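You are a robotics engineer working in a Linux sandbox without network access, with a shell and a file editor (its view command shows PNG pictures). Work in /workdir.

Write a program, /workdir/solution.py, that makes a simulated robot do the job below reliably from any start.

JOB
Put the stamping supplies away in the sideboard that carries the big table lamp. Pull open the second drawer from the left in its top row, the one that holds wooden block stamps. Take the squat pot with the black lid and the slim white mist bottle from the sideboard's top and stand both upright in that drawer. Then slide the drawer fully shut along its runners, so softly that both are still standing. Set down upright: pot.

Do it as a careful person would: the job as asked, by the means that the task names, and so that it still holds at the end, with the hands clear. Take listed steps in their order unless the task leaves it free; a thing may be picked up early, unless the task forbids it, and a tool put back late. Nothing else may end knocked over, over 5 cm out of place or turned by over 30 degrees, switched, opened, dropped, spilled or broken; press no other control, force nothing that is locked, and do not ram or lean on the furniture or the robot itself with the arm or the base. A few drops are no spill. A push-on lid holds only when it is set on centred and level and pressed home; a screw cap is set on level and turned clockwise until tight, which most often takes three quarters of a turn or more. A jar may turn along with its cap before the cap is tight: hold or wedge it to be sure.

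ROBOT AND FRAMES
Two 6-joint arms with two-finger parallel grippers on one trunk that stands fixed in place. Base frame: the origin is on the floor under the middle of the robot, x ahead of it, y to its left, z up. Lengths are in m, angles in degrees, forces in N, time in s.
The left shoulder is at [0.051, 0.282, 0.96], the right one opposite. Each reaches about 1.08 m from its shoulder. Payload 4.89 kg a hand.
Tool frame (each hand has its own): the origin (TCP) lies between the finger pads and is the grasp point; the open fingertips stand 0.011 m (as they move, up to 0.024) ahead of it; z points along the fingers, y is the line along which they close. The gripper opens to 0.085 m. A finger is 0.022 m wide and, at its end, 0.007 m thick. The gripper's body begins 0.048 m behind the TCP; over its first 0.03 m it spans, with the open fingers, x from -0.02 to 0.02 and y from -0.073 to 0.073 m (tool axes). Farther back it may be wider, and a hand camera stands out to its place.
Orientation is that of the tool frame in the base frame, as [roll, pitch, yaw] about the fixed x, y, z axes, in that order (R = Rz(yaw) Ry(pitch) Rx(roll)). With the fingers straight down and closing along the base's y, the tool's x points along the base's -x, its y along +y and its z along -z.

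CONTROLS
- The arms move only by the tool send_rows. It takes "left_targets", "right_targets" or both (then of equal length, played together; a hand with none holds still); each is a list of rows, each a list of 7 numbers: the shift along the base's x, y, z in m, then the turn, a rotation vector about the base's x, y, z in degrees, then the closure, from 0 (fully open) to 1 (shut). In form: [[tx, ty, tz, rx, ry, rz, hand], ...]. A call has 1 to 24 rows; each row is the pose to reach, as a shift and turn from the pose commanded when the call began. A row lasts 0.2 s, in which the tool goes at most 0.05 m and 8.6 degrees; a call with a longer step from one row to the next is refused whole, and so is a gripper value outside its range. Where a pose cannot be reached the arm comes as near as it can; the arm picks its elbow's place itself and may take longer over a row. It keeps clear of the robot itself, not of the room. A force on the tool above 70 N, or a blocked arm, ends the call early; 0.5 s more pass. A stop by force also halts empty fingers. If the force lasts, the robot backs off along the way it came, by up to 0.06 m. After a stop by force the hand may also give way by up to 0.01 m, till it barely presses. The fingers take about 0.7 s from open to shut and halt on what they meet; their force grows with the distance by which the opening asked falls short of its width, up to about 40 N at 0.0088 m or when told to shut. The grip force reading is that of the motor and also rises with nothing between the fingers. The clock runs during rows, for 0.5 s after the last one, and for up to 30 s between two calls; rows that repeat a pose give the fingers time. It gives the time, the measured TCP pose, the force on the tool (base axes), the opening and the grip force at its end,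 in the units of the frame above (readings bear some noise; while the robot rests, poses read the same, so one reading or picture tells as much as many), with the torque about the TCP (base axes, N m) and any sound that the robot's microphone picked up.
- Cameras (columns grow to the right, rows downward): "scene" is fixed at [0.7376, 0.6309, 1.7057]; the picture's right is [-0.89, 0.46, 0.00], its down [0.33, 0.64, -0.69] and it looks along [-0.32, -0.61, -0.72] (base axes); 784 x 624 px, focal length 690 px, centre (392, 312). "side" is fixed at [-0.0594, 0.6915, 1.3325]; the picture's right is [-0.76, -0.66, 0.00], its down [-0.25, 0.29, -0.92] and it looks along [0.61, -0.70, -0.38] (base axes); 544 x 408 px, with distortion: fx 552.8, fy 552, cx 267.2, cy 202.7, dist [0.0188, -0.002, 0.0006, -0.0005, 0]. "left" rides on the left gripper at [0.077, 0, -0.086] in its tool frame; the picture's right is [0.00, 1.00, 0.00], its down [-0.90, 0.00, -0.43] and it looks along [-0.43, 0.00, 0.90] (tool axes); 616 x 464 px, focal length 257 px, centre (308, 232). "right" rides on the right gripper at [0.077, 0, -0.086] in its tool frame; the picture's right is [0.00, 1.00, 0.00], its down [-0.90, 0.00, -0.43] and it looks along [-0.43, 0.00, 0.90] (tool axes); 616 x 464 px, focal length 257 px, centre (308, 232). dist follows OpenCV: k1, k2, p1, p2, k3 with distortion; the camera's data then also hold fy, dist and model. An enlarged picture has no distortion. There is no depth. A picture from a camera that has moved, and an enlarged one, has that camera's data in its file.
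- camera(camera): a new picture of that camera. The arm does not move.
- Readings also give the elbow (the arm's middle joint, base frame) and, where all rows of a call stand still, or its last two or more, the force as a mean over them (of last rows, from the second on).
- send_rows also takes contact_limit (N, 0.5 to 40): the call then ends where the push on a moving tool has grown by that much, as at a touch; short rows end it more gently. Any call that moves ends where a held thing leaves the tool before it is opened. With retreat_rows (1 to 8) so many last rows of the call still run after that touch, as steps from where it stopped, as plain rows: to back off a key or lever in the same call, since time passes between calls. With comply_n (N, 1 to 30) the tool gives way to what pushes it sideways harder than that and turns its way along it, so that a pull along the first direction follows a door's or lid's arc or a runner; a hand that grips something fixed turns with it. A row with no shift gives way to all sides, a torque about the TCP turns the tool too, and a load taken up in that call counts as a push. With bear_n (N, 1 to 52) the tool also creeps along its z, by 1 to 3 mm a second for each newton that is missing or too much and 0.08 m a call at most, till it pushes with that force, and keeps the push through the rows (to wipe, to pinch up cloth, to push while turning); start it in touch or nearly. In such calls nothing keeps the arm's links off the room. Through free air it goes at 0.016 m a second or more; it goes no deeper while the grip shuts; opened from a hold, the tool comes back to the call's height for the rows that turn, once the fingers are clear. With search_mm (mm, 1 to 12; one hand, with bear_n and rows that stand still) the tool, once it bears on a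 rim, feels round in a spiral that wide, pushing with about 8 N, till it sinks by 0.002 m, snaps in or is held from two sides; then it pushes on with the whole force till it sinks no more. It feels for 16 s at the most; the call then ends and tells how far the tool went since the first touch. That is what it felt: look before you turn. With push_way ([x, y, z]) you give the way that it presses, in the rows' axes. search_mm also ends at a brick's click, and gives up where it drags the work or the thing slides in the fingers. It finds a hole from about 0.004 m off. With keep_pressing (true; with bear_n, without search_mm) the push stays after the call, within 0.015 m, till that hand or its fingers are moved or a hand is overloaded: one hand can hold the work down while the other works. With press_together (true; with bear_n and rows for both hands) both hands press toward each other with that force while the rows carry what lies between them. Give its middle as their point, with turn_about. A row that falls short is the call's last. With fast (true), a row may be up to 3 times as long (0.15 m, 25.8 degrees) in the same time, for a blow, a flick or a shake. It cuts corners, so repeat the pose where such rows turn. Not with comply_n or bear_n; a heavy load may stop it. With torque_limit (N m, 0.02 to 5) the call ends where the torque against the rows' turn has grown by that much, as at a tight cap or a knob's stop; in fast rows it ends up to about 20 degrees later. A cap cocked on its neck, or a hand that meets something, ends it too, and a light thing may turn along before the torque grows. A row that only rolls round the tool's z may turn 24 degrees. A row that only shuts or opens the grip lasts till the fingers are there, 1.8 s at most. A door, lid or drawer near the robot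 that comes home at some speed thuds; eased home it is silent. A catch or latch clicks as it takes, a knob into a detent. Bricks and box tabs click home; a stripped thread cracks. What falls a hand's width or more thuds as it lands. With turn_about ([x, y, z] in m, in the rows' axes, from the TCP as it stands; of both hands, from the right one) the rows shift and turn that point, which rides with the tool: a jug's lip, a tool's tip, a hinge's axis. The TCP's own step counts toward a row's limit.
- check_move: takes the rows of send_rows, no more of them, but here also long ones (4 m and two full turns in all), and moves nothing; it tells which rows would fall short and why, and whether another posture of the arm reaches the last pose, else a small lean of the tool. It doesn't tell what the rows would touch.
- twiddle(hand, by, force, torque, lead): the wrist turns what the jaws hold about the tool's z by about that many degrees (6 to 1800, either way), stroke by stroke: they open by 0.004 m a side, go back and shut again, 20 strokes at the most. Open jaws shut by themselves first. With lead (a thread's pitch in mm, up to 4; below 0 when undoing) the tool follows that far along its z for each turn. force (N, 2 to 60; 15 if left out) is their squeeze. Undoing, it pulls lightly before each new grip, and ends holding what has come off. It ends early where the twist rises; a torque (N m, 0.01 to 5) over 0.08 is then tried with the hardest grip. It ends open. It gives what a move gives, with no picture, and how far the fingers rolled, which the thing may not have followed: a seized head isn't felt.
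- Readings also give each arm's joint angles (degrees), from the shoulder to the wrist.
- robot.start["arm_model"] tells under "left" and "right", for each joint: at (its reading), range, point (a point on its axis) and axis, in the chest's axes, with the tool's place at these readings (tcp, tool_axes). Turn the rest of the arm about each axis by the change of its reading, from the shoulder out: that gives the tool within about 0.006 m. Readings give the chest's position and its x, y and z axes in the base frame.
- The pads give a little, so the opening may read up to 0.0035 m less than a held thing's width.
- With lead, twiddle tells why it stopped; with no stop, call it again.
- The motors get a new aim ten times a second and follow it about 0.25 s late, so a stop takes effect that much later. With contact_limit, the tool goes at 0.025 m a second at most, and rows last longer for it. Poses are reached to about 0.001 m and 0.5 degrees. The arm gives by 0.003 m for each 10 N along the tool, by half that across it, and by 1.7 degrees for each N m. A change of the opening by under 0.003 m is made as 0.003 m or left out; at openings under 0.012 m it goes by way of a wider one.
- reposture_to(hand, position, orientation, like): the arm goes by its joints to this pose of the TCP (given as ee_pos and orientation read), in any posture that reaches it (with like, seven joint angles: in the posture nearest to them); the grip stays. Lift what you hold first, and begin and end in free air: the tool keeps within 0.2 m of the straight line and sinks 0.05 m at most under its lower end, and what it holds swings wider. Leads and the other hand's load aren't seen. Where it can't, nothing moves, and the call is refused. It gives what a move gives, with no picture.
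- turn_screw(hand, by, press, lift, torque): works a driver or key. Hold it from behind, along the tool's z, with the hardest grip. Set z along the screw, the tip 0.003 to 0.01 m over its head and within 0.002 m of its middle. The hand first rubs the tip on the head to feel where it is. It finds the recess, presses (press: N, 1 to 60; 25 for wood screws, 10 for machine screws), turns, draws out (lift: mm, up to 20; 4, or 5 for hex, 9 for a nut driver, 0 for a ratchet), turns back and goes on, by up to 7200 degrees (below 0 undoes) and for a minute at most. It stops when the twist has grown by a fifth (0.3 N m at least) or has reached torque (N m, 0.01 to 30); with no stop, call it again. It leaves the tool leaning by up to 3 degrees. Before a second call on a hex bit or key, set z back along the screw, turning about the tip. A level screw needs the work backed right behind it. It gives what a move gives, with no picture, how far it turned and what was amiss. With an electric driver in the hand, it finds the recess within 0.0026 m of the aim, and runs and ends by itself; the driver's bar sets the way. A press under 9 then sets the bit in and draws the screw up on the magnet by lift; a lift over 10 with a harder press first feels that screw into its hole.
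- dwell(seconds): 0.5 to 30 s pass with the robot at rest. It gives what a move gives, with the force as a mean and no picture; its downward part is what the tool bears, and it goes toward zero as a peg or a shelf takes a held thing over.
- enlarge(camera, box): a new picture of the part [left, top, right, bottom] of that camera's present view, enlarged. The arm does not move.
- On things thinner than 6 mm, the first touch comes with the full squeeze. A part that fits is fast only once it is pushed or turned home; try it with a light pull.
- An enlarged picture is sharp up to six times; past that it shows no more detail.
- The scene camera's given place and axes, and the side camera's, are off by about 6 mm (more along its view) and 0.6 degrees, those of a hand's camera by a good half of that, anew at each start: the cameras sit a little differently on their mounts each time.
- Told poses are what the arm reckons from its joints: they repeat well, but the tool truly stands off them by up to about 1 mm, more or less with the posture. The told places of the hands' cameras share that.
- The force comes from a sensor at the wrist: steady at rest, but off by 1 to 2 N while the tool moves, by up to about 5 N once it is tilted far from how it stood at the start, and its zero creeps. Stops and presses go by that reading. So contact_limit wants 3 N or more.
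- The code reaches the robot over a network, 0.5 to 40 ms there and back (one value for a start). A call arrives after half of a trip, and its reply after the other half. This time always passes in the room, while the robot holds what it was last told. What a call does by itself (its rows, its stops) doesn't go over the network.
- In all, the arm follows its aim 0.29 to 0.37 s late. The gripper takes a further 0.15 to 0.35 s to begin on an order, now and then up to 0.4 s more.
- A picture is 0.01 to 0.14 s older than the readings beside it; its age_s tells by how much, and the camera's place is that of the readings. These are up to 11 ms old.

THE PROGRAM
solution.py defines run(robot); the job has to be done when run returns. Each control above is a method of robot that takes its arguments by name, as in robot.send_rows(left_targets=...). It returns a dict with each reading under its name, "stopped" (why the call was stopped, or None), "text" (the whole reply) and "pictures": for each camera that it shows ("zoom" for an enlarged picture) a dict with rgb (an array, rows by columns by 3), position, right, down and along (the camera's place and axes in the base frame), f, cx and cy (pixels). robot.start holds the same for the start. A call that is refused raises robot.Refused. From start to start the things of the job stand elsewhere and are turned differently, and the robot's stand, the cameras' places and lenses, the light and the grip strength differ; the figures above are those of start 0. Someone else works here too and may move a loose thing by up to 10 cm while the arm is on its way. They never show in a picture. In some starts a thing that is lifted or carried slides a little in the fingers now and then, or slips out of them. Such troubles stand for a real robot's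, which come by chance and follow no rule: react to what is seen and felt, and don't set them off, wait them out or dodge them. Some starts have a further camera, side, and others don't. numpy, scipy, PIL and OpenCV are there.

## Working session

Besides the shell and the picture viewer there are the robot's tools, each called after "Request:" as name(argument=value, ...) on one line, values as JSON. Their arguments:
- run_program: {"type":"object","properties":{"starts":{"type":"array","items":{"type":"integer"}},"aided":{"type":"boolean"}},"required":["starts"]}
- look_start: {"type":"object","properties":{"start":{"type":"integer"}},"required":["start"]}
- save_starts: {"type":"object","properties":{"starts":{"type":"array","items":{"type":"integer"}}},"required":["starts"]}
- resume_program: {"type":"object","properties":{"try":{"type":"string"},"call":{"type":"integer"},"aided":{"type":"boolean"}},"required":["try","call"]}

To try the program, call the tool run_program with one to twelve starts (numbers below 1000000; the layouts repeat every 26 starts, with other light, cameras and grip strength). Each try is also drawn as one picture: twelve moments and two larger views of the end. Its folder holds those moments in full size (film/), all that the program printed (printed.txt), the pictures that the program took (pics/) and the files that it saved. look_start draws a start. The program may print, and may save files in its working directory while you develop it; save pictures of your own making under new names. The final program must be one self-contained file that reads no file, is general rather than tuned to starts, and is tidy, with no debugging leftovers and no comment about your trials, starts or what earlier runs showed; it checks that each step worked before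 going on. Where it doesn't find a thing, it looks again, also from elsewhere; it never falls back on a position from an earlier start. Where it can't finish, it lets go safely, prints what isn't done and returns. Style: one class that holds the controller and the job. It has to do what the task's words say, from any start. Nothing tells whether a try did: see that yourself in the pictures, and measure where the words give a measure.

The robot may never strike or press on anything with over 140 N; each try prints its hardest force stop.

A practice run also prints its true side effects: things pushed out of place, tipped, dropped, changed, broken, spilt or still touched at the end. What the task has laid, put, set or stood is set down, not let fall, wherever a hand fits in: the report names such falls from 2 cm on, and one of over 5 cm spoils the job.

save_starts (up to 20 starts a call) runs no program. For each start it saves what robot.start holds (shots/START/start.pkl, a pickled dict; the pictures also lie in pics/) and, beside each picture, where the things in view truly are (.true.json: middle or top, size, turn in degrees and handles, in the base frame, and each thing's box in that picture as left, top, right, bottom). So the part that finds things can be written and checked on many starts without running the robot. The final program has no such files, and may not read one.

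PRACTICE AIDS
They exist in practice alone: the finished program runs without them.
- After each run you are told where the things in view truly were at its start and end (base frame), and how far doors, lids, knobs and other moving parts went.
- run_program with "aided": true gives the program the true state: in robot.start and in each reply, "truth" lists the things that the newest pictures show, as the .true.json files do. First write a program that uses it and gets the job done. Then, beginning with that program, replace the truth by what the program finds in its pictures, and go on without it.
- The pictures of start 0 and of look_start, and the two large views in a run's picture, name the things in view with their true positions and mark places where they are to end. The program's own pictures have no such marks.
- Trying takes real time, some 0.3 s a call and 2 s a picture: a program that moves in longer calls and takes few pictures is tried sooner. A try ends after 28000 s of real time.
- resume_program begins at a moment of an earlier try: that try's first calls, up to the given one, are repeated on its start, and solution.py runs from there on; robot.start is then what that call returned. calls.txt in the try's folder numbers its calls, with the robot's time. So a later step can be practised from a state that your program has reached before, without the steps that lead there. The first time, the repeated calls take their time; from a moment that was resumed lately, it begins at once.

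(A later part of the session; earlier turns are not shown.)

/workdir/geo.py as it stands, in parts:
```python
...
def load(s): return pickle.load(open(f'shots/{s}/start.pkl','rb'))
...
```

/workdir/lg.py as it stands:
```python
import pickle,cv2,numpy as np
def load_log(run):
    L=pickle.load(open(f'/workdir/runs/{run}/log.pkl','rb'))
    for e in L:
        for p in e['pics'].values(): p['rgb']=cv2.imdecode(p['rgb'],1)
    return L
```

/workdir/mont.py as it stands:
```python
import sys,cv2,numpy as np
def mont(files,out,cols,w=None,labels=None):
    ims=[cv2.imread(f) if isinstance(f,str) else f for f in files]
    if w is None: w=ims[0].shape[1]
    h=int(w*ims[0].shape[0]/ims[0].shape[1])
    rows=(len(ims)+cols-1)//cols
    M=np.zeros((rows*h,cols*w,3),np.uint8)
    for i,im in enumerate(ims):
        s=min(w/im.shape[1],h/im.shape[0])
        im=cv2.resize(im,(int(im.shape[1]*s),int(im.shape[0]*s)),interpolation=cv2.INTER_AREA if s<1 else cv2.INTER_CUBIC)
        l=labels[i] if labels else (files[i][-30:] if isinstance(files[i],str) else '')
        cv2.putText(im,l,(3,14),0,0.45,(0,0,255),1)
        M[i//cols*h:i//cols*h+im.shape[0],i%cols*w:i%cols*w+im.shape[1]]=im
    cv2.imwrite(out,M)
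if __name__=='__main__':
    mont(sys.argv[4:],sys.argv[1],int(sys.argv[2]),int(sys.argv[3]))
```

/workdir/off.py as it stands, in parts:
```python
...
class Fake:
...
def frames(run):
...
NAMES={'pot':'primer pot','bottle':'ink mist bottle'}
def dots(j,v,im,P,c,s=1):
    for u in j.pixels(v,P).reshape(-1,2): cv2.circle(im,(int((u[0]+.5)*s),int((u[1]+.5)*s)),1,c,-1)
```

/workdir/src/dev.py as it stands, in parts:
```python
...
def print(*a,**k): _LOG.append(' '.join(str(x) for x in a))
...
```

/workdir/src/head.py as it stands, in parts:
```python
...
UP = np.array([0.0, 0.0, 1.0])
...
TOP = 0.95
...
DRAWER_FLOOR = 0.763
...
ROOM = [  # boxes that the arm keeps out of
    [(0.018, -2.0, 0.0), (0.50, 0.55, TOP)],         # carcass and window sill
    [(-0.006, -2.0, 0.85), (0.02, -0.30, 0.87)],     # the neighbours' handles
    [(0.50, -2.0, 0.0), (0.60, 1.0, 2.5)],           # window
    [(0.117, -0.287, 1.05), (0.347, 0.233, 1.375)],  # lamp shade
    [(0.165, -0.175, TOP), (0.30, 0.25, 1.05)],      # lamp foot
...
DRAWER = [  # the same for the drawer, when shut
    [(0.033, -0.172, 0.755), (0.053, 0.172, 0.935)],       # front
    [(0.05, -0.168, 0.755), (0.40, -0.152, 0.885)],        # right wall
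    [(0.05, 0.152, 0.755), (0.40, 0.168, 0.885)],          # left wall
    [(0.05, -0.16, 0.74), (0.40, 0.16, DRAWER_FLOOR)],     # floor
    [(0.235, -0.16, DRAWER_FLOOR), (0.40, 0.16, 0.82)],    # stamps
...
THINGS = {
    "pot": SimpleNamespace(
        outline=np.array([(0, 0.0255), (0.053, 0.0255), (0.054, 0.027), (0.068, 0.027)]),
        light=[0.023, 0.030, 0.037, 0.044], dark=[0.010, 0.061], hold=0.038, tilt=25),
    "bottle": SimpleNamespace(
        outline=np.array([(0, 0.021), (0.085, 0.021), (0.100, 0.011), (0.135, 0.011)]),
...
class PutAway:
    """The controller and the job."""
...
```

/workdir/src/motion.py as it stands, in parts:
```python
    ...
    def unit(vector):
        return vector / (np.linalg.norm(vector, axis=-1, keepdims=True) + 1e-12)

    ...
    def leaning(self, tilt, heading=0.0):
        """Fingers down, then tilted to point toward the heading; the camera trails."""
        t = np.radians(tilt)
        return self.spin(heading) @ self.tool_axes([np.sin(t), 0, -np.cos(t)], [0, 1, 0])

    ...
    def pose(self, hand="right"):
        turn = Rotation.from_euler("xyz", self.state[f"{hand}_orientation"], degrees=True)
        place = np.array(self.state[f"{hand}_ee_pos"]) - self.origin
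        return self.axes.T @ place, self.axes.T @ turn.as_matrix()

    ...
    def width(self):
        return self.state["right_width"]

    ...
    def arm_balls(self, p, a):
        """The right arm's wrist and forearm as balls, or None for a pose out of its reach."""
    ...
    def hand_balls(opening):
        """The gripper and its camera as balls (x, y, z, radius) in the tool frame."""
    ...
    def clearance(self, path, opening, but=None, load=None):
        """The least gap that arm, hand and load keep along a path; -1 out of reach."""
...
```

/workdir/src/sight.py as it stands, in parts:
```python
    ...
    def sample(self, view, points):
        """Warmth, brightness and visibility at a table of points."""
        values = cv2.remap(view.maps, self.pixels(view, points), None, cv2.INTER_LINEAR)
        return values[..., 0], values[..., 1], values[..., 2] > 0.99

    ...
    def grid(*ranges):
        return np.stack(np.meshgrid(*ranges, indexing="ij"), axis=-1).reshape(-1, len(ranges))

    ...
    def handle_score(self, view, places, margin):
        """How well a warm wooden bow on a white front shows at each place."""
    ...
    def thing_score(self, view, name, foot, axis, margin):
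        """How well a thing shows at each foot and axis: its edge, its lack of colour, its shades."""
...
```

```bash
cd /workdir && cat > t7.py <<'E'
from off import *
for r in sorted(os.path.basename(x) for x in glob.glob('runs/00[678]*')):
    out=[]
    for e,h,j,v in frames(r):
        if h!='right' or j.width()<.08: continue
        for nm,N in NAMES.items():
            t=e['T'].get(N);Hh=THINGS[nm].outline[-1,0]
            if t is None or t['tilt']>3 or abs(t['foot_top_z'][0]-TOP)>.004: continue
            f=np.array(t['centre'])-j.origin-[0,0,Hh/2]
            p,a=j.pose();q=a.T@(f+[0,0,.05]-p)
            if abs(q[1])>.02 or np.linalg.norm(q)>.2: continue
            sc=lambda p,m:j.thing_score(v,nm,p,np.tile(UP,(len(p),1)),m)
            mk2,b2=j.fit(sc,f[None],[.003,.003,0],.004,1)
            mk,b=j.fit(sc,f[None],[.003,.003,.003],.003,1)
            out.append(f'\n   {nm[:3]} {np.linalg.norm(q):.2f} {mk2:.2f}{(a.T@(b2-f)*1e3).round(1)} {mk:.2f}{(a.T@(b-f)*1e3).round(1)}')
    print(r,*out)
E
python3 t7.py | head -90
```

```text
006_start3 
   pot 0.15 0.87[ 1.6  1.3 -0.7] 0.82[0.9 1.5 2.7] 
   pot 0.15 0.87[ 2.1  1.7 -1. ] 0.83[1.6 2.  1.7] 
   pot 0.05 0.88[ 2.   2.1 -0.9] 0.87[ 2.   2.1 -0.8] 
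   bot 0.11 0.43[-3.6 -0.5  1.7] 0.49[-2.   0.8 -6.1] 
   pot 0.00 0.87[ 0.8  2.2 -0.4] 0.86[ 1.7  2.2 -0.6] 
   bot 0.09 0.25[-8.3  0.4  3.9] 0.28[-1.8  1.6 -5.7] 
   bot 0.14 0.87[ 1.7  1.4 -0.8] 0.88[0.3 1.3 1.9] 
   bot 0.12 0.79[-1.6  1.6  0.7] 0.76[-0.   1.5  0.2] 
   bot 0.07 0.94[-0.7  1.4  0.3] 0.94[-0.2  1.5 -0.9]
007_start0 
   pot 0.15 0.85[ 0.9 -1.9 -0.4] 0.82[-0.7 -1.8  5.6] 
   pot 0.04 0.84[ 2.5 -1.2 -1.1] 0.83[ 0.1 -1.4  4.5] 
   pot 0.00 0.79[ 1.7 -1.1 -0.8] 0.87[ 0.2 -1.1  4.2] 
   bot 0.14 0.93[-1.3 -1.7  0.6] 0.91[-2.2 -1.7  5.7] 
   bot 0.12 0.93[-0.2 -1.4  0.1] 0.90[-1.9 -1.4  7.2] 
   bot 0.07 0.89[ 1.  -1.  -0.5] 0.90[-1.9 -1.2  4.6]
007_start1 
   pot 0.15 0.80[-5.6 -0.2  2.7] 0.74[-5.4 -0.2  2.3] 
   pot 0.04 0.73[-5.2  0.2  2.4] 0.70[-4.9  0.2  2.3] 
   pot 0.00 0.75[-4.6  0.5  2.1] 0.73[-5.   0.4  2. ] 
   bot 0.14 0.73[-6.6 -0.5  3.1] 0.70[-6.1 -0.4  3.9] 
   bot 0.12 0.85[-8.5 -0.3  4. ] 0.83[-6.3 -0.2 -0.4] 
   bot 0.07 0.87[-7.1 -0.2  3.3] 0.86[-6.6 -0.1  2. ] 
   bot 0.14 0.92[-6.  -0.2  2.8] 0.90[-5.6 -0.2  3.4] 
   bot 0.12 0.78[-4.4 -0.   2. ] 0.80[-5.6 -0.1  5.1] 
   bot 0.07 0.94[-7.1 -0.3  3.4] 0.93[-6.4 -0.2  2.4]
007_start10 
   pot 0.15 0.86[ 4.4 -1.3 -2. ] 0.81[ 4.2 -1.4  0.1] 
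   pot 0.04 0.86[ 5.4 -0.9 -2.5] 0.85[ 5.1 -1.  -2.7] 
   pot 0.00 0.81[ 5.  -1.2 -2.3] 0.83[ 4.8 -1.  -1.1] 
   bot 0.14 0.93[ 2.8 -1.6 -1.3] 0.91[ 3.2 -1.5 -0.6] 
   bot 0.12 0.84[ 4.6 -1.5 -2.1] 0.87[ 3.  -1.3  1.6] 
   bot 0.07 0.90[ 1.7 -1.4 -0.8] 0.90[ 2.6 -1.2 -2.6]
007_start12 
   pot 0.15 0.84[-1.6  1.2  0.7] 0.80[-3.5  1.1  7.8] 
   pot 0.04 0.79[-2.   1.9  0.9] 0.82[-3.7  1.8  7. ] 
   pot 0.00 0.80[-3.9  2.6  1.8] 0.84[-3.5  2.1  6.3] 
   bot 0.14 0.74[-3.1  1.4  1.4] 0.74[-4.7  1.6  8. ] 
   bot 0.12 0.77[-3.1  1.6  1.5] 0.76[-5.3  1.8  7.3] 
   bot 0.07 0.82[-2.   1.9  0.9] 0.83[-5.6  1.9  7.3]
007_start14 
   pot 0.15 0.83[-1.3 -1.2  0.6] 0.80[-3.9 -1.5  9.7] 
   pot 0.04 0.71[-5.2 -2.4  2.4] 0.81[-3.3 -2.2  8. ] 
   pot 0.00 0.84[-6.1 -2.1  2.8] 0.82[-4.3 -2.4  0.5] 
   pot 0.15 0.83[-0.8 -0.9  0.4] 0.81[-3.2 -0.9  9.6] 
   pot 0.05 0.71[-4.4 -1.8  2.1] 0.81[-3.2 -1.6  8.2] 
   pot 0.00 0.85[-5.4 -2.3  2.6] 0.85[-4.  -2.2  0.8] 
   bot 0.14 0.61[-6.1 -2.2  2.9] 0.63[-4.6 -2.4 11.3] 
   bot 0.12 0.68[-6.  -1.9  2.8] 0.65[-5.3 -1.7  0.9] 
   bot 0.07 0.62[-3.6 -2.1  1.6] 0.72[-5.1 -2.3  7.9] 
   bot 0.19 0.75[-6.6 -1.1  3.1] 0.76[-4.8 -1.7  5.5] 
   bot 0.14 0.61[-5.7 -1.7  2.6] 0.63[-4.3 -1.8 12.1] 
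   bot 0.12 0.68[-6.  -1.7  2.8] 0.65[-5.3 -1.7  0.7] 
   bot 0.07 0.61[-3.7 -1.6  1.7] 0.73[-5.2 -2.   8.9]
007_start23 
   pot 0.15 0.85[-2.4  1.7  1.1] 0.80[-2.9  1.3  4. ] 
   pot 0.04 0.85[-3.2  0.9  1.5] 0.83[-3.1  1.   2.4] 
   bot 0.12 0.48[-0.4  0.4  0.2] 0.49[ 0.4  0.3 -0.8] 
   pot 0.00 0.82[-3.   0.7  1.4] 0.83[-3.8  0.7 -2.5] 
   bot 0.09 0.34[-15.2   1.3   7.1] 0.41[-9.5  0.9 -1.6] 
   bot 0.14 0.82[-2.6  1.5  1.2] 0.83[-3.6  1.4  4.1] 
   bot 0.12 0.76[-4.2  1.1  2. ] 0.75[-4.   1.2  3.4] 
   bot 0.07 0.93[-5.   1.1  2.3] 0.92[-4.7  1.   1.3]
007_start6 
   pot 0.15 0.84[ 1.7  1.6 -0.8] 0.81[ 2.3  1.9 -9. ] 
   pot 0.04 0.78[ 1.1  1.9 -0.5] 0.83[  2.4   2.  -10.5] 
   pot 0.00 0.66[ 0.1  0.5 -0. ] 0.84[ 1.7  1.7 -9.1] 
   bot 0.14 0.71[-3.2  2.1  1.5] 0.75[ 0.5  2.  -9.7] 
   bot 0.12 0.67[ 1.8  2.  -0.8] 0.75[  0.2   1.9 -10.3] 
   bot 0.07 0.72[ 0.6  1.8 -0.3] 0.76[ 1.8  1.7 -8.9]
007_start9 
   pot 0.15 0.86[-6.4  0.4  3. ] 0.79[-6.2  0.5  1.5] 
   pot 0.04 0.85[-5.9 -0.4  2.8] 0.83[-5.6 -0.4 -0.4] 
   pot 0.00 0.82[-6.6 -0.3  3.1] 0.83[-5.9 -0.4 -3. ] 
   pot 0.15 0.89[-6.1  0.5  2.8] 0.84[-6.5  0.3  0.9] 
   pot 0.15 0.85[-7.5  0.9  3.5] 0.79[-7.3  0.9  1.8] 
   pot 0.04 0.85[-6.5  0.3  3. ] 0.83[-6.2  0.3 -0.2] 
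   pot 0.00 0.85[-7.6  0.2  3.5] 0.83[-6.2  0.4 -3.5] 
   pot 0.15 0.85[-7.   0.9  3.3] 0.80[-6.4  0.9  1.5] 
   pot 0.04 0.85[-5.6  0.4  2.6] 0.83[-5.4  0.3 -0.6] 
   pot 0.00 0.84[-6.5 -0.   3. ] 0.85[-5.6  0.  -1.1] 
   bot 0.14 0.91[-8.   0.   3.8] 0.90[-7.4 -0.1 -1.6] 
   bot 0.11 0.86[-8.7 -0.1  4.1] 0.84[-7.4 -0.1  0.7] 
   bot 0.07 0.92[-9.5 -0.7  4.4] 0.92[-7.6 -0.7 -0.8]
008_start1 
   pot 0.15 0.81[-5.7 -0.2  2.6] 0.74[-5.3 -0.2  2.9] 
   pot 0.03 0.72[-5.2  0.1  2.5] 0.70[-4.9 -0.   1.6] 
   pot 0.01 0.75[-5.8  0.2  2.7] 0.79[-4.9  0.2 -5.1] 
   bot 0.18 0.83[-7.6 -0.4  7.6] 0.81[-5.7 -0.4  1.4] 
```

```bash
cd /workdir && cat > t8.py <<'E'
from off import *
from scipy.optimize import minimize
import copy
DR='lamp sideboard second upper drawer'
out={}
for r in ['006_start3','007_start0','008_start1','008_start10','007_start12','008_start14','007_start23','007_start6','008_start9']:
    items=[];fr=list(frames(r))
    for k,(e,h,j,v) in enumerate(fr):
        if h!='right': continue
        p,a=j.pose();c=[]
        if k in(1,len(fr)-1,len(fr)-2):
            T=np.array(e['T'][DR]['handles'][0])-j.origin
            c.append(lambda w,m,j=j,T=T:j.handle_score(w,T[None],m)[0])
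        if j.width()>.08:
          for t in e['truth']:
            for nm,N in NAMES.items():
                if t['name']==N and t['tilt']<1:
                    f=np.array(t['centre'])-j.origin-[0,0,THINGS[nm].outline[-1,0]/2]
                    if j.thing_score(v,nm,f[None],UP[None],.008)[0]>.5: c.append(lambda w,m,j=j,f=f,nm=nm:j.thing_score(w,nm,f[None],UP[None],m)[0])
        if c: items.append((v,a,c))
    def cost(x,m):
        s=[]
        for v,a,c in items:
            w=SimpleNamespace(eye=v.eye+a@x[:3]*1e-3,lens=v.lens@R.from_rotvec(a@x[3:]*.1,degrees=True).as_matrix().T,maps=v.maps)
            s+=[f(w,m) for f in c]
        return -np.mean(s)
    x=np.zeros(6)
    for m in(.005,.0025,.0015):
        res=minimize(cost,x,args=(m,),method='Nelder-Mead',options=dict(initial_simplex=np.vstack([x,x+np.eye(6)*m*800]),maxfev=350,xatol=.05,fatol=1e-4));x=res.x
    print(r,x[:3].round(1),(x[3:]*.1).round(2),round(res.fun,2),round(cost(x*0,.0015),2),len(items),flush=True)
    out[r]=x
pickle.dump(out,open('v/calib.pkl','wb'))
E
python3 t8.py; python3 - <<'E'
import sys;sys.path.insert(0,'/workdir')
from off import *
ims=[]
for r in ['007_start6','008_start14','008_start9','007_start0']:
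    fr=frames(r);next(fr);e,h,j,v=next(fr)
    ims.append(np.clip(255*(v.bgr[232:]/255.)**.6,0,255).astype(np.uint8))
mont(ims,'/workdir/v/a.png',2,924)
E
```

```text
006_start3 [-2.3 -3.4  1.1] [-0.25  0.24 -0.52] -0.74 -0.59 15
007_start0 [-1.8  0.1 -5.3] [-0.44  0.6   0.09] -0.77 -0.55 13
008_start1 [ 5.  -0.4 -2.4] [-0.07  0.04  0.02] -0.64 -0.41 13
008_start10 [-4.9  0.6  1.8] [-0.05  0.23 -0.22] -0.77 -0.55 18
007_start12 [ 5.  -0.5 -7.4] [0.1  0.02 0.06] -0.63 -0.45 13
008_start14 [ 3.2  3.  -7.7] [0.3  0.11 0.07] -0.71 -0.39 17
007_start23 [ 3.6 -0.6 -2. ] [ 0.25 -0.09 -0.33] -0.72 -0.55 13
007_start6 [-1.6 -0.3  9.8] [0.28 0.04 0.54] -0.7 -0.45 13
008_start9 [5.  1.2 0.1] [ 0.42  0.34 -0.04] -0.78 -0.39 12
```

View /workdir/v/a.png

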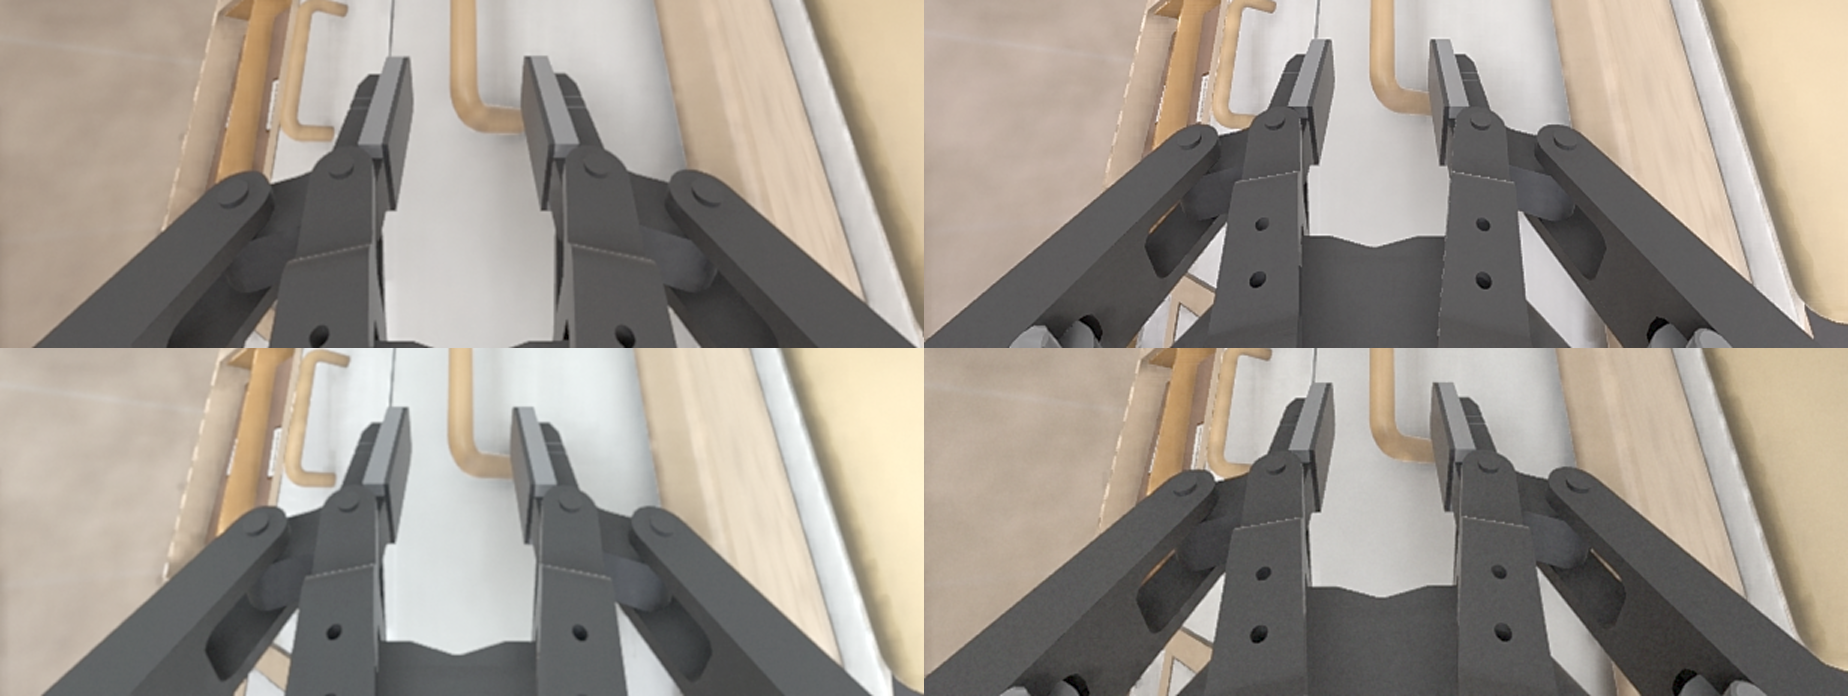

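```bash
cd /workdir && cat > t9.py <<'E'
from off import *
from scipy.optimize import minimize,least_squares
C=pickle.load(open('v/calib.pkl','rb'))
V={}
for r,x in C.items():
    fr=frames(r);next(fr);e,h,j,v=next(fr);p,a=j.pose()
    # views in the tool frame
    V[r]=SimpleNamespace(eye=a.T@(v.eye-p)+x[:3]*1e-3,lens=v.lens@a@R.from_rotvec(x[3:]*.1,degrees=True).as_matrix().T,maps=v.maps,bgr=v.bgr,eye0=a.T@(v.eye-p),lens0=v.lens@a,w=j.width())
pickle.dump(V,open('v/V.pkl','wb'))
print([v.w for v in V.values()])
rs=['007_start6','008_start14','008_start9','007_start0'];off=np.array([(0,0),(924,0),(0,348),(924,348)])
P=dict(E=[(222,180),(1182,131),(250,511),(1178,476)],P3=[(247,170),(1198,124),(268,505),(1197,467)],P6=[(336,146),(1271,107),(345,487),(1270,453)],P7=[(364,78),(1292,56),(366,427),(1292,401)],
 A=[(388,57),(1312,40),(388,407),(1312,382)],B=[(404,57),(1327,40),(402,407),(1327,382)],C=[(413,100),(1334,72),(410,450),(1334,418)],D=[(396,211),(1319,165),(396,545),(1320,513)],G=[(470,352),(1377,247),(456,655),(1377,597)])
for k,pts in P.items():
    uv=(np.array(pts)-off)/1.5+[0,232]-.5
    def res(X):
        o=[]
        for r,u in zip(rs,uv):
            q=V[r].lens@(X-V[r].eye);o+=list(q[:2]/q[2]-u)
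        return o
    s=least_squares(res,[0,-.02,0.]);print(k,s.x,np.round(s.fun,1))
E
python3 t9.py
```

```text
[0.034, 0.0341, 0.0344, 0.034, 0.0339, 0.0343, 0.0339, 0.0344, 0.0346]
E [ 0.0156 -0.0438 -0.0277] [ 0.9 -0.2  0.7  1.  -1.4  0.6 -0.3 -1.4]
P3 [ 0.0155 -0.0409 -0.0254] [-0.6 -0.1  1.8  1.1 -0.6 -0.7 -0.5 -0.1]
P6 [ 0.0126 -0.0271 -0.017 ] [-0.3  0.2  0.6  2.2 -0.8 -1.3  0.6 -1.1]
P7 [ 0.0113 -0.0276  0.0081] [-0.8  0.   0.5  1.7  0.5 -0.9 -0.2 -0.8]
A [ 0.0137 -0.0221  0.0146] [-1.  -0.2  0.7  0.6  0.1 -0.3  0.4 -0.1]
B [ 0.0143 -0.0174  0.0138] [-0.8 -0.1  0.1  0.6  0.6 -0.2  0.1 -0.2]
C [ 0.0144 -0.0127 -0.0051] [-1.3  0.9  0.3  2.6  0.2 -2.3  1.  -1.2]
D [-0.0071 -0.0163 -0.0174] [-0.9  0.   0.9  1.7 -0.7 -0.6  0.8 -1. ]
G [ 0.0097  0.0001 -0.0501] [-2.5  0.8 -0.7  2.8 -0.4 -2.4  4.3 -1.2]
```

```bash
cd /workdir && cat > t10.py <<'E'
from off import *
from scipy.optimize import minimize
V=pickle.load(open('v/V.pkl','rb'));C=pickle.load(open('v/calib.pkl','rb'))
j=PutAway(Fake({}))
# (start, end) with the gripper on the side of `inward`
S=np.array([[(.0156,.058,-.052),(.0156,.0445,-.029),(0,-1,-.6)],
 [(.0125,.0272,-.015),(.0115,.0275,.006),(0,-1,0)],
 [(.011,.0225,.0205),(.011,.0185,.0205),(0,0,-1)],
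 [(-.011,.0172,.017),(-.011,.0172,-.012),(0,1,0)],
 [(.0097,.0045,-.049),(.0097,.009,-.049),(0,0,-1)]])
def pts(S):
    t=np.linspace(0,1,5)[:,None,None]
    P=(S[:,0]+t*(S[:,1]-S[:,0])).reshape(-1,3);N=np.tile(j.unit(S[:,2]),(5,1))
    return np.vstack([P,P*[1,-1,1]]),np.vstack([N,N*[1,-1,1]])
def score(v,P,N,shifts,m):
    _,li,_=j.sample(v,P+m*N-shifts[:,None]);_,lo,_=j.sample(v,P-m*N-shifts[:,None])
    return (np.tanh((lo-li)/.6)*((li>0)&(lo>0))).mean(1)
for k in range(len(S)):
    def cost(x,m):
        s=S[k:k+1].copy();s[0,:2]+=x.reshape(2,3)*1e-3
        return -np.mean([score(v,*pts(s),np.zeros((1,3)),m) for v in V.values()])+.003*(x**2).sum()
    x=np.zeros(6)
    for m in(.002,.001,.0006): r=minimize(cost,x,args=(m,),method='Nelder-Mead',options=dict(initial_simplex=np.vstack([x,x+np.eye(6)*m*600]),maxfev=400));x=r.x
    S[k,:2]+=x.reshape(2,3)*1e-3;print(k,x.round(1),round(r.fun,2))
S=S.round(4);print(S[:,:2].tolist());P,N=pts(S);ims=[]
for r,v in V.items():
    w=SimpleNamespace(eye=v.eye0,lens=v.lens0,maps=v.maps)
    g=j.grid(np.arange(-.012,.0121,.0015),np.arange(-.009,.0091,.0015),np.arange(-.021,.0211,.0015))
    t0=time.time();mk,b=j.fit(lambda s,m:score(w,P,N,s,m),g,[.0008]*3,.0015)
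    print(r,round(mk,2),(b*1e3).round(1),(b*1e3-C[r][:3]).round(1),(C[r][3:]*.1).round(2),round(time.time()-t0,2))
    im=v.bgr.copy();dots(j,w,im,P-b,(0,0,255));ims.append(im[232:])
mont(ims,'v/a.png',3,616)
E
python3 t10.py
```

```text
0 [-2.5 -1.2  0.3 -0.1  1.3 -0.7] -0.56
1 [ 0.3  0.4  0.1 -0.3  0.7 -0.3] -0.74
2 [-0.9 -4.4 -0.1 -0.9 -0.6 -0.1] -0.5
3 [ 0.1 -0.1  0.  -0.1  0.1  0.1] -0.56
4 [ 0.7  0.2 -0.3  1.3 -0.3 -0. ] -0.77
[[[0.0131, 0.0568, -0.0517], [0.0155, 0.0458, -0.0297]], [[0.0128, 0.0276, -0.0149], [0.0112, 0.0282, 0.0057]], [[0.0101, 0.0181, 0.0204], [0.0101, 0.0179, 0.0204]], [[-0.0109, 0.0171, 0.017], [-0.0111, 0.0173, -0.0119]], [[0.0104, 0.0047, -0.0493], [0.011, 0.0087, -0.049]]]
006_start3 0.91 [-0.8 -1.8 -0.8] [ 1.4  1.6 -1.9] [-0.25  0.24 -0.52] 0.07
007_start0 0.9 [-0.8  0.6 -4.2] [1.  0.6 1.1] [-0.44  0.6   0.09] 0.06
008_start1 0.88 [ 5.3 -0.3 -2.7] [ 0.3  0.1 -0.3] [-0.07  0.04  0.02] 0.06
008_start10 0.92 [-4.9  0.4  2.4] [-0.  -0.2  0.5] [-0.05  0.23 -0.22] 0.06
007_start12 0.91 [ 3.5 -1.9 -6.3] [-1.5 -1.4  1.1] [0.1  0.02 0.06] 0.07
008_start14 0.92 [ 2.8  2.6 -7.6] [-0.4 -0.4  0.1] [0.3  0.11 0.07] 0.07
007_start23 0.91 [ 4.  -1.2 -1.9] [ 0.4 -0.6  0.1] [ 0.25 -0.09 -0.33] 0.07
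007_start6 0.77 [-1.3 -2.2  9.6] [ 0.3 -1.8 -0.2] [0.28 0.04 0.54] 0.07
008_start9 0.9 [5.2 0.3 1.4] [ 0.2 -0.8  1.3] [ 0.42  0.34 -0.04] 0.07
```

View /workdir/v/a.png

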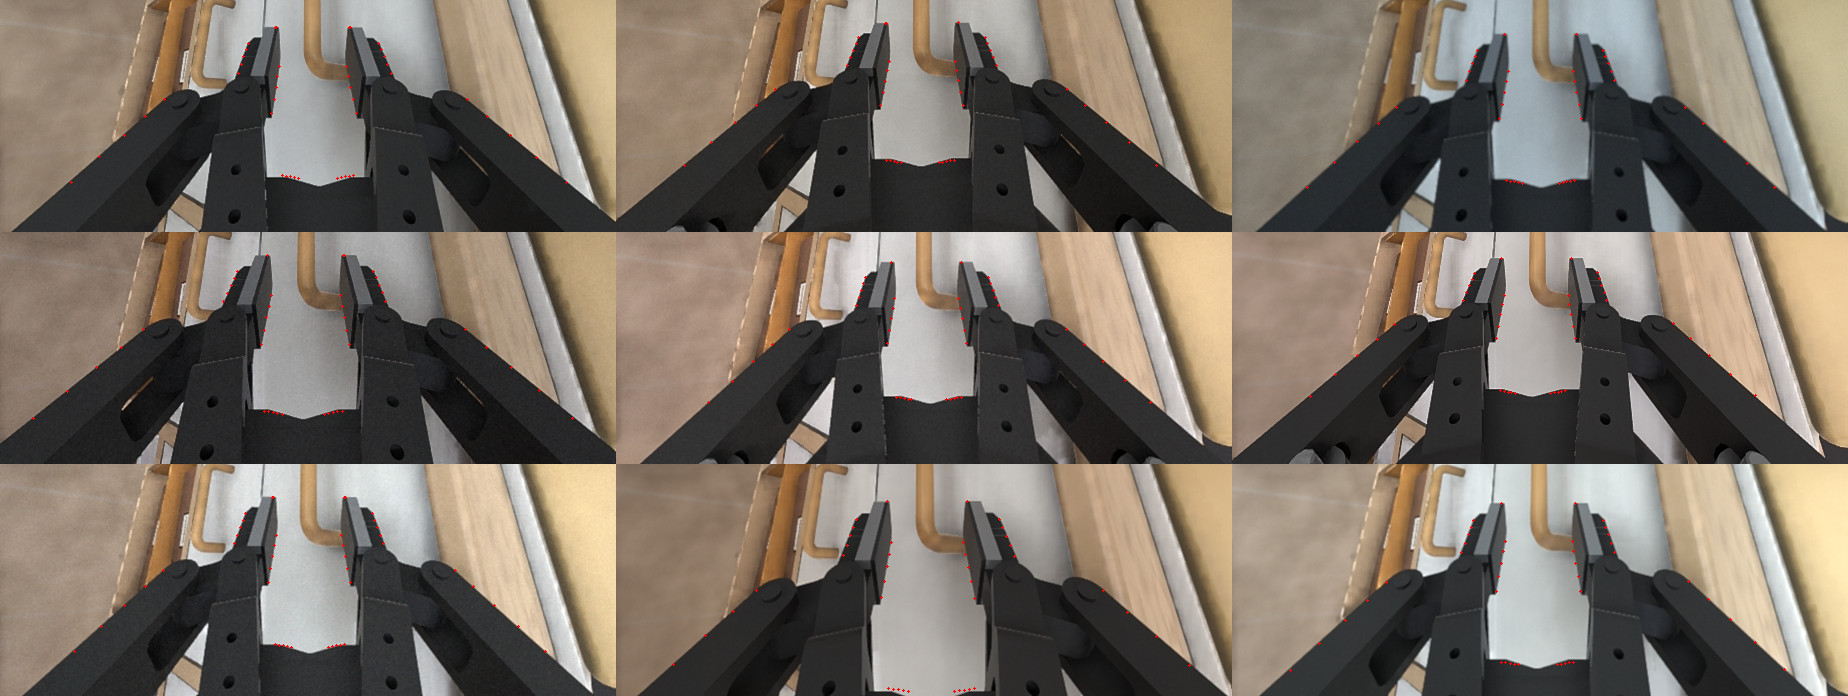

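```bash
cd /workdir && cat > t11.py <<'E'
from off import *
j=PutAway(Fake({}));j.opened=.24
for nm,tilt,h,w in(('pot',25,.038,.054),('pot',35,.036,.054),('bottle',45,.065,.042)):
  print(nm,tilt)
  for y in(.1,.06,.02,-.02):
    row=[]
    for x in(-.13,-.11,-.09,-.07):
        res=[]
        for H in((.508,.232),(.608,.232),(.508,.332),(.608,.332)):
            j.origin=np.array([*H,0]);best=(-1,0)
            for az in range(30,111,10):
                a=j.leaning(tilt,az);p=np.array([x,y,DRAWER_FLOOR+h])
                c=min(j.clearance([(p,a)],w+.025),j.clearance([(p,a),(np.r_[p[:2],TOP+h+.02],a)],w))
                best=max(best,(round(c,3),-az))
            res.append(f'{max(best[0]*1e3,-99):3.0f}@{-best[1]:<3}')
        row.append(' '.join(res))
    print(f'{y:5}',' | '.join(row))
E
python3 t11.py
```

```text
pot 25
  0.1  -3@110  -3@110  -3@110 -10@100 |  10@110  17@110   5@100  -3@90  |   4@100  14@100   0@90   -7@80  |   1@80    2@90   -4@80  -99@0  
 0.06  -3@110  -3@110  -3@110  -3@110 |  15@110  17@110   6@100  17@110 |  10@100  17@110   3@90   11@100 |   2@90    2@90    0@80    2@90 
 0.02  -3@110  -3@110  -3@110  -3@110 |  17@110  17@110   8@110  17@110 |  14@100  17@110   3@90   14@100 |   2@90    2@90    1@80    2@90 
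-0.02  -3@110  -3@110  -3@110  -3@110 |   2@110   2@110   2@110   2@110 |   2@110   2@110   2@110   2@110 |   1@110   1@110  -3@80    1@110
pot 35
  0.1 -12@110 -12@110 -13@110 -12@110 | -13@110   1@110 -15@100 -12@110 | -14@100  -5@100 -19@90  -12@100 | -13@90  -11@90  -23@80  -11@90 
 0.06 -12@110 -11@110 -11@110 -12@110 |  -6@110   1@110 -16@100  -6@110 |  -7@100  -3@110 -21@90   -6@100 |  -8@90   -5@100 -22@90   -8@90 
 0.02 -12@110 -10@110 -11@110 -12@110 |   2@110   1@110 -16@110   1@110 |  -5@100   5@110 -17@100  -5@100 | -10@90   -1@100 -16@90  -10@90 
-0.02  -5@110  -5@110  -5@110  -5@110 |  -5@110  -5@110  -9@110  -5@110 |  -5@110  -5@110 -11@100  -7@110 | -11@100  -5@110 -11@80  -11@100
bottle 45
  0.1  -7@110  -9@110 -22@110  -7@110 | -16@100  -3@110 -17@100 -16@100 | -18@100  -3@100 -18@90  -18@100 | -13@90  -11@90  -25@80  -13@90 
 0.06  -8@110  -9@110 -16@110  -8@110 | -13@110   6@110 -13@100 -14@110 | -10@100  -4@100 -20@90  -11@100 |  -8@90   -9@100 -23@90   -7@90 
 0.02  -5@110  -6@110  -9@110  -4@110 |  -4@110   8@110  -5@100  -7@110 |  -1@100  -0@110 -11@90   -4@100 |  -5@90    1@100 -16@90   -4@90 
-0.02  -9@110  -9@110  -9@110  -9@110 |  -9@70   -9@70   -9@70   -9@70  |  -7@60   -9@60   -5@60   -7@60  |  -9@70   -9@110  -9@70   -9@70 
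```

```bash
cd /workdir && cat > t12.py <<'E'
from off import *
j=PutAway(Fake({}));j.opened=.24
def detail(p,a,w):
    arm=j.arm_balls(p,a)
    if arm is None: return 'unreach'
    own=j.hand_balls(w);hb=np.column_stack([p+own[:,:3]@a.T,own[:,3]])
    boxes=np.vstack([ROOM,np.array(DRAWER)-[j.opened,0,0]]);o=[]
    for B in(arm,hb):
        c=B[:,None,:3];g=np.linalg.norm(np.maximum(np.maximum(boxes[:,0]-c,c-boxes[:,1]),0),axis=2)-B[:,3:]
        i,k=np.unravel_index(g.argmin(),g.shape);o.append(f'{g.min()*1e3:3.0f}(b{i},{k})')
    return ' '.join(o)
for nm,tilt,h,w,x,y in(('pot',25,.038,.079,-.095,.095),('pot',10,.045,.079,-.095,.095),('bottle',45,.065,.067,-.095,.015),('bottle',45,.065,.067,-.07,.015)):
    print(nm,tilt,x,y)
    for az in range(20,121,10):
        res=[]
        for H in((.508,.232),(.608,.232),(.508,.332),(.608,.332)):
            j.origin=np.array([*H,0]);res.append(f'{detail(np.array([x,y,DRAWER_FLOOR+h]),j.leaning(tilt,az),w):26}')
        print(f'{az:4}',*res)
j.origin=np.array([.508,.332,0]);print(j.arm_balls(np.array([-.095,.015,.828]),j.leaning(45,70)))
E
python3 t12.py; cat kin.py | head -60
```

```text
pot 25 -0.095 0.095
  20   7(b2,7) -23(b0,7)          4(b2,7) -23(b0,7)         10(b2,7) -23(b0,7)          6(b2,7) -23(b0,7)       
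  30   4(b2,7) -23(b0,7)          1(b2,7) -23(b0,7)          4(b1,7) -23(b0,7)          3(b2,7) -23(b0,7)       
  40  -2(b1,7) -18(b0,7)         -0(b2,7) -18(b0,7)         -4(b1,7) -18(b0,7)         -1(b1,7) -18(b0,7)       
  50  -9(b1,7)  -4(b0,7)         -6(b1,7)  -4(b0,7)        -10(b1,7)  -4(b0,7)         -8(b1,7)  -4(b0,7)       
  60 -12(b1,7)  12(b0,7)        -10(b1,7)  12(b0,7)        -12(b1,7)  12(b0,7)        -11(b1,7)  12(b0,7)       
  70 -10(b1,7)  15(b19,7)        -9(b1,7)  15(b19,7)       -11(b1,7)  15(b19,7)       -10(b1,7)  15(b19,7)      
  80  -7(b1,7)  17(b19,7)        -6(b1,7)  17(b19,7)        -8(b1,7)  17(b19,7)        -7(b1,7)  17(b19,7)      
  90   0(b1,7)  20(b19,7)         1(b1,7)  20(b19,7)         1(b1,7)  20(b19,7)         0(b1,7)  20(b19,7)      
 100   8(b3,0)  22(b10,10)       12(b1,7)  22(b10,10)       -3(b3,0)  22(b10,10)       10(b3,0)  22(b10,10)     
 110   3(b3,0)  22(b10,10)       16(b3,0)  22(b10,10)       -7(b3,0)  22(b10,10)        4(b3,0)  22(b10,10)     
 120   2(b3,0)  22(b9,9)         13(b3,0)  22(b9,9)         -5(b3,0)  22(b9,9)          3(b3,0)  22(b9,9)       
pot 10 -0.095 0.095
  20  42(b1,7) -21(b0,7)         41(b1,7) -21(b0,7)         43(b1,7) -21(b0,7)        unreach                   
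  30  41(b1,7) -14(b0,7)         40(b1,7) -14(b0,7)         41(b1,7) -14(b0,7)        unreach                   
  40  40(b1,7)  -4(b0,7)         39(b1,7)  -4(b0,7)         40(b1,7)  -4(b0,7)        unreach                   
  50  39(b1,7)   7(b0,7)         39(b1,7)   7(b0,7)         39(b1,7)   7(b0,7)        unreach                   
  60  39(b1,7)  20(b19,9)        39(b1,7)  20(b19,9)        39(b1,7)  20(b19,9)       unreach                   
  70  40(b1,7)  20(b19,7)        40(b1,7)  20(b19,7)        40(b1,7)  20(b19,7)       unreach                   
  80  42(b1,7)  19(b19,7)        42(b1,7)  19(b19,7)        39(b3,0)  19(b19,7)       unreach                   
  90  44(b3,0)  20(b19,7)        44(b1,7)  20(b19,7)        37(b3,0)  20(b19,7)       unreach                   
 100  42(b3,0)  21(b2,9)         48(b1,7)  21(b2,9)         36(b3,0)  21(b2,9)        unreach                   
 110  41(b3,0)  22(b2,9)         51(b3,0)  22(b2,9)         35(b3,0)  22(b2,9)        unreach                   
 120  41(b3,0)  20(b13,9)        50(b3,0)  20(b13,9)        36(b3,0)  20(b13,9)       unreach                   
bottle 45 -0.095 0.015
  20 -42(b3,7) -41(b5,7)        -42(b3,7) -41(b5,7)        -35(b3,7) -41(b5,7)        -44(b3,7) -41(b5,7)       
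  30 -26(b2,7) -35(b5,7)        -14(b3,7) -35(b5,7)        -33(b2,7) -35(b5,7)        -22(b2,7) -35(b5,7)       
  40 -24(b2,7) -28(b6,7)        -18(b2,7) -28(b6,7)        -25(b2,7) -28(b6,7)        -23(b2,7) -28(b6,7)       
  50  -4(b2,7) -21(b6,7)         -3(b2,7) -21(b6,7)         -6(b1,7) -21(b6,7)         -4(b2,7) -21(b6,7)       
  60 -23(b1,7)  -6(b6,7)        -18(b1,7)  -6(b6,7)        -27(b1,7)  -6(b6,7)        -23(b1,7)  -6(b6,7)       
  70 -36(b1,7)  12(b6,7)        -37(b1,7)  12(b6,7)        -33(b1,7)  12(b6,7)        -36(b1,7)  12(b6,7)       
  80 -30(b1,7)  18(b19,7)       -36(b1,7)  18(b19,7)       -25(b1,7)  18(b19,7)       -30(b1,7)  18(b19,7)      
  90 -19(b1,7)  18(b0,8)        -25(b1,7)  18(b0,8)        -11(b1,7)  18(b0,8)        -18(b1,7)  18(b0,8)       
 100   0(b1,7)  20(b0,8)         -5(b1,7)  20(b0,8)        -16(b3,0)  20(b0,8)          1(b3,0)  20(b0,8)       
 110 -13(b3,0)  26(b0,8)          5(b3,0)  26(b0,8)        -35(b3,0)  26(b0,8)        -17(b3,0)  26(b0,8)       
 120 -19(b3,0)   6(b7,0)         -4(b3,0)   6(b7,0)        -33(b3,0)   6(b7,0)        -22(b3,0)   6(b7,0)       
bottle 45 -0.07 0.015
  20 -37(b2,7) -27(b6,7)        -33(b3,7) -27(b6,7)        -40(b2,7) -27(b6,7)        -33(b2,7) -27(b6,7)       
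  30 -45(b2,7) -23(b6,7)        -36(b2,7) -23(b6,7)        -45(b2,7) -23(b6,7)        -45(b2,7) -23(b6,7)       
  40 -25(b2,7) -13(b6,7)        -24(b2,7) -13(b6,7)        -25(b2,7) -13(b6,7)        -24(b2,7) -13(b6,7)       
  50 -25(b1,7)   1(b6,7)        -20(b1,7)   1(b6,7)        -30(b1,7)   1(b6,7)        -25(b1,7)   1(b6,7)       
  60 -46(b1,7)  17(b7,7)        -42(b1,7)  17(b7,7)        -45(b1,7)  17(b7,7)        -46(b1,7)  17(b7,7)       
  70 -40(b1,7)  19(b11,11)      -45(b1,7)  19(b11,11)      -34(b1,7)  19(b11,11)      -40(b1,7)  19(b11,11)     
  80 -25(b1,7)  17(b11,11)      -32(b1,7)  17(b11,11)      -16(b1,7)  17(b11,11)      -24(b1,7)  17(b11,11)     
  90  -3(b1,7)  16(b11,11)      -10(b1,7)  16(b11,11)      -16(b3,0)  16(b11,11)       -2(b1,7)  16(b11,11)     
 100 -16(b3,0)  14(b13,0)         2(b3,0)  14(b13,0)       -37(b3,0)  14(b13,0)       -20(b3,0)  14(b13,0)      
 110 -29(b3,0)   3(b7,0)        -13(b3,0)   3(b7,0)        -46(b3,0)   3(b7,0)        -34(b3,0)   3(b7,0)       
 120 -21(b3,0) -15(b7,0)        -12(b3,0) -15(b7,0)        -31(b3,0) -15(b7,0)        -23(b3,0) -15(b7,0)       
[[-0.1584 -0.1591  1.0133  0.055 ]
 [-0.2094 -0.1942  0.9301  0.055 ]
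 [-0.1442 -0.244   0.9301  0.045 ]
 [-0.087  -0.2877  0.9301  0.058 ]
 [-0.1221 -0.3255  0.9893  0.048 ]
 [-0.1533 -0.3663  1.0485  0.048 ]
 [-0.1845 -0.4071  1.1078  0.048 ]
 [-0.2157 -0.4479  1.167   0.048 ]]
import numpy as np,pickle
from scipy.spatial.transform import Rotation as Rot
st=pickle.load(open('/workdir/shots/0/start.pkl','rb'))
IDX=[0,1,3,4,5,6]
def rod(a,t):
    K=np.array([[0,-a[2],a[1]],[a[2],0,-a[0]],[-a[1],a[0],0]]);return np.eye(3)+np.sin(t)*K+(1-np.cos(t))*K@K
class Arm:
    def __init__(s,h):
        m=st['arm_model'][h];c=np.array([0,0,.96])
        s.at=np.array(m['at'])[IDX];s.P=np.array(m['point'])[IDX]+c;s.A=np.array(m['axis'])[IDX];s.A/=np.linalg.norm(s.A,axis=1)[:,None]
        s.rng=np.array(m['range'])[IDX];s.tcp=np.array(m['tcp'])+c;s.R=Rot.from_matrix(np.array(m['tool_axes']).T).as_matrix()
    def fk(s,q):
        R=np.eye(3);t=np.zeros(3);P=[];A=[]
        for i in range(6):
            P.append(R@s.P[i]+t);A.append(R@s.A[i])
            Q=rod(s.A[i],np.radians(q[i]-s.at[i]));t=t+R@(s.P[i]-Q@s.P[i]);R=R@Q
        return R@s.tcp+t,R@s.R,np.array(P),np.array(A)
    def ik(s,p,R,q):
        q=np.array(q,float)
        for it in range(60):
            pp,RR,P,A=s.fk(q)
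            e=np.r_[p-pp,0.3*Rot.from_matrix(R@RR.T).as_rotvec()]
            if np.linalg.norm(e)<2e-4: break
            J=np.r_[np.cross(A,pp-P).T,0.3*A.T]
            d=J.T@np.linalg.solve(J@J.T+1e-4*np.eye(6),e)
            d*=min(1,0.3/np.abs(d).max())
            q=np.clip(q+np.degrees(d),s.rng[:,0],s.rng[:,1])
        return q,np.linalg.norm(e)
    def caps(s,q):
        p,R,P,A=s.fk(q)
        off=P[1]-P[0]
        return {'upper':(P[1],P[2]+off,.058),'elbow':(P[2]+off,P[2],.06),'fore':(P[2],P[3],.045),'w1':(P[3],P[4],.055),'w2':(P[4],p-R[:,2]*.242,.055),'w3':(p-R[:,2]*.27,p-R[:,2]*.1,.045)}
def frame(z,y):
    z=np.array(z,float);z/=np.linalg.norm(z);y=np.array(y,float);y-=z*(y@z);y/=np.linalg.norm(y);return np.c_[np.cross(y,z),y,z]
def boxd(X,lo,hi): return np.linalg.norm(np.maximum(np.maximum(np.array(lo)-X,X-np.array(hi)),0),axis=-1)
def clear(arm,q,boxes):
    out={}
    for n,(a,b,r) in arm.caps(q).items():
        X=a+np.linspace(0,1,12)[:,None]*(b-a)
        for bn,(lo,hi) in boxes.items():
            d=boxd(X,lo,hi).min()-r
            if bn not in out or d<out[bn][0]: out[bn]=(round(float(d),3),n)
    return out
```

```bash
cd /workdir && ls runs/008_start10 runs/008_start10/film; for r in 1 9 10 14; do echo $r; python3 -c "
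from lg import *
print(load_log('008_start$r')[-1]['origin'])"; grep -n -B2 -A1 "^down" runs/008_start$r/log.txt | cut -c1-220; done
```

```text
runs/008_start10:
calls.txt
film
film.png
log.pkl
log.txt
pics
printed.txt
solution.py

runs/008_start10/film:
00_0s.png
01_12s.png
02_25s.png
03_48s.png
04_61s.png
05_76s.png
06_91s.png
07_104s.png
08_117s.png
09_140s.png
10_156s.png
11_166s.png
1
[0.608 0.282 0.   ]
31-   inhand pot [0.0022 0.0009 0.0043] tilt 1 w 0.0536
32-# 36 t 71.7 r 21 [-0.0967  0.095   0.8014] F [-1.8, -0.7, 1.4] w 0.0536 q [48, 60, 0, 57, 139, 77, -29] ["stopped in row 18 (right hand): the force on the tool changed by as much as was asked; the commanded pose now l
33:down [0.     0.     0.0004]
34-# 38 t 73.4 r 1 [-0.0968  0.095   0.8015] F [-1.9, -0.6, 0.7] w 0.0788 q [48, 60, 0, 57, 139, 77, -29] 
--
54-   inhand bottle [ 0.0164 -0.0023  0.0407] tilt 14 w 0.0347
55-# 63 t 111.9 r 21 [-0.0962  0.0149  0.8732] F [-0.8, 0.1, 1.8] w 0.0347 q [41, 47, 0, 85, 171, 63, -29] ["stopped in row 3 (right hand): the force on the tool changed by as much as was asked; the commanded pose now li
56:down [ 0.0005 -0.0001  0.0452]
57-# 65 t 113.4 r 1 [-0.0969  0.0158  0.8729] F [-1.2, -0.1, 1.0] w 0.0652 q [41, 47, 0, 85, 170, 63, -29] 
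9
[0.558 0.282 0.   ]
31-   inhand pot [ 0.0179 -0.0005  0.0403] tilt 0 w 0.0513
32-# 36 t 68.0 r 21 [-0.0965  0.0951  0.8412] F [0.8, 0.0, 2.5] w 0.0513 q [51, 54, 0, 64, 141, 78, -26] ["stopped in row 3 (right hand): the force on the tool changed by as much as was asked; the commanded pose now lies
33:down [-0.0001  0.0001  0.0402]
34-# 38 t 69.6 r 1 [-0.0965  0.0952  0.8411] F [0.9, 0.2, 0.7] w 0.0775 q [51, 54, 0, 64, 141, 78, -26] 
--
54-   inhand bottle [ 0.0027 -0.0002  0.0011] tilt 0 w 0.0391
55-# 63 t 108.1 r 21 [-0.0963  0.0152  0.8333] F [2.0, 0.7, 1.7] w 0.0391 q [44, 48, 0, 91, 178, 65, -27] ["stopped in row 15 (right hand): the force on the tool changed by as much as was asked; the commanded pose now li
56:down [0.0001 0.0002 0.0053]
57-# 65 t 109.4 r 1 [-0.0964  0.0151  0.8333] F [2.0, 0.4, 1.2] w 0.0642 q [44, 48, 0, 91, 178, 65, -27] 
10
[0.558 0.332 0.   ]
44-   inhand pot [0.0015 0.001  0.0031] tilt 0 w 0.0532
45-# 51 t 91.3 r 21 [-0.0948  0.0949  0.8007] F [1.0, 0.6, 1.2] w 0.0532 q [53, 63, 0, 51, 137, 78, -24] ["stopped in row 18 (right hand): the force on the tool changed by as much as was asked; the commanded pose now lie
46:down [ 0.0006 -0.0001 -0.0003]
47-# 53 t 92.7 r 1 [-0.0948  0.0949  0.8007] F [1.2, 0.4, 0.4] w 0.0788 q [53, 63, 0, 51, 137, 78, -24] 
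--
67-   inhand bottle [-0.0035 -0.0003 -0.0024] tilt 0 w 0.04
68-# 78 t 131.6 r 21 [-0.0952  0.0153  0.8266] F [1.4, -0.2, 1.9] w 0.04 q [47, 53, 0, 82, 175, 67, -24] ["stopped in row 18 (right hand): the force on the tool changed by as much as was asked; the commanded pose now lie
69:down [ 0.0002  0.0003 -0.0014]
70-# 80 t 133.1 r 1 [-0.0952  0.0153  0.8267] F [1.3, -0.1, 1.0] w 0.0648 q [47, 53, 0, 82, 175, 67, -24] 
14
[0.608 0.282 0.   ]
31-   inhand pot [ 0.002  -0.0005  0.0045] tilt 1 w 0.0529
32-# 36 t 67.5 r 21 [-0.0971  0.0948  0.8015] F [0.2, 0.8, 1.0] w 0.0529 q [48, 60, 0, 57, 140, 77, -28] ["stopped in row 18 (right hand): the force on the tool changed by as much as was asked; the commanded pose now lie
33:down [ 0.0002 -0.0002  0.0005]
34-# 38 t 68.8 r 1 [-0.0971  0.0948  0.8015] F [-0.2, 0.6, 0.9] w 0.0783 q [48, 60, 0, 57, 140, 77, -28] 
--
69-   inhand bottle [-0.0015 -0.0005 -0.0014] tilt 0 w 0.0392
70-# 80 t 130.9 r 21 [-0.0964  0.0146  0.8281] F [1.0, 0.8, 1.5] w 0.0392 q [41, 51, 0, 85, 175, 63, -29] ['the right forearm leant on something, up to 17 N', "stopped in row 18 (right hand): the force on the tool change
71:down [ 0.0009 -0.0004  0.0001]
72-# 82 t 132.4 r 1 [-0.0972  0.0145  0.8281] F [1.0, 0.8, 1.4] w 0.0651 q [41, 51, 0, 85, 175, 63, -29] ['the right forearm leant on something, up to 5 N']
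```

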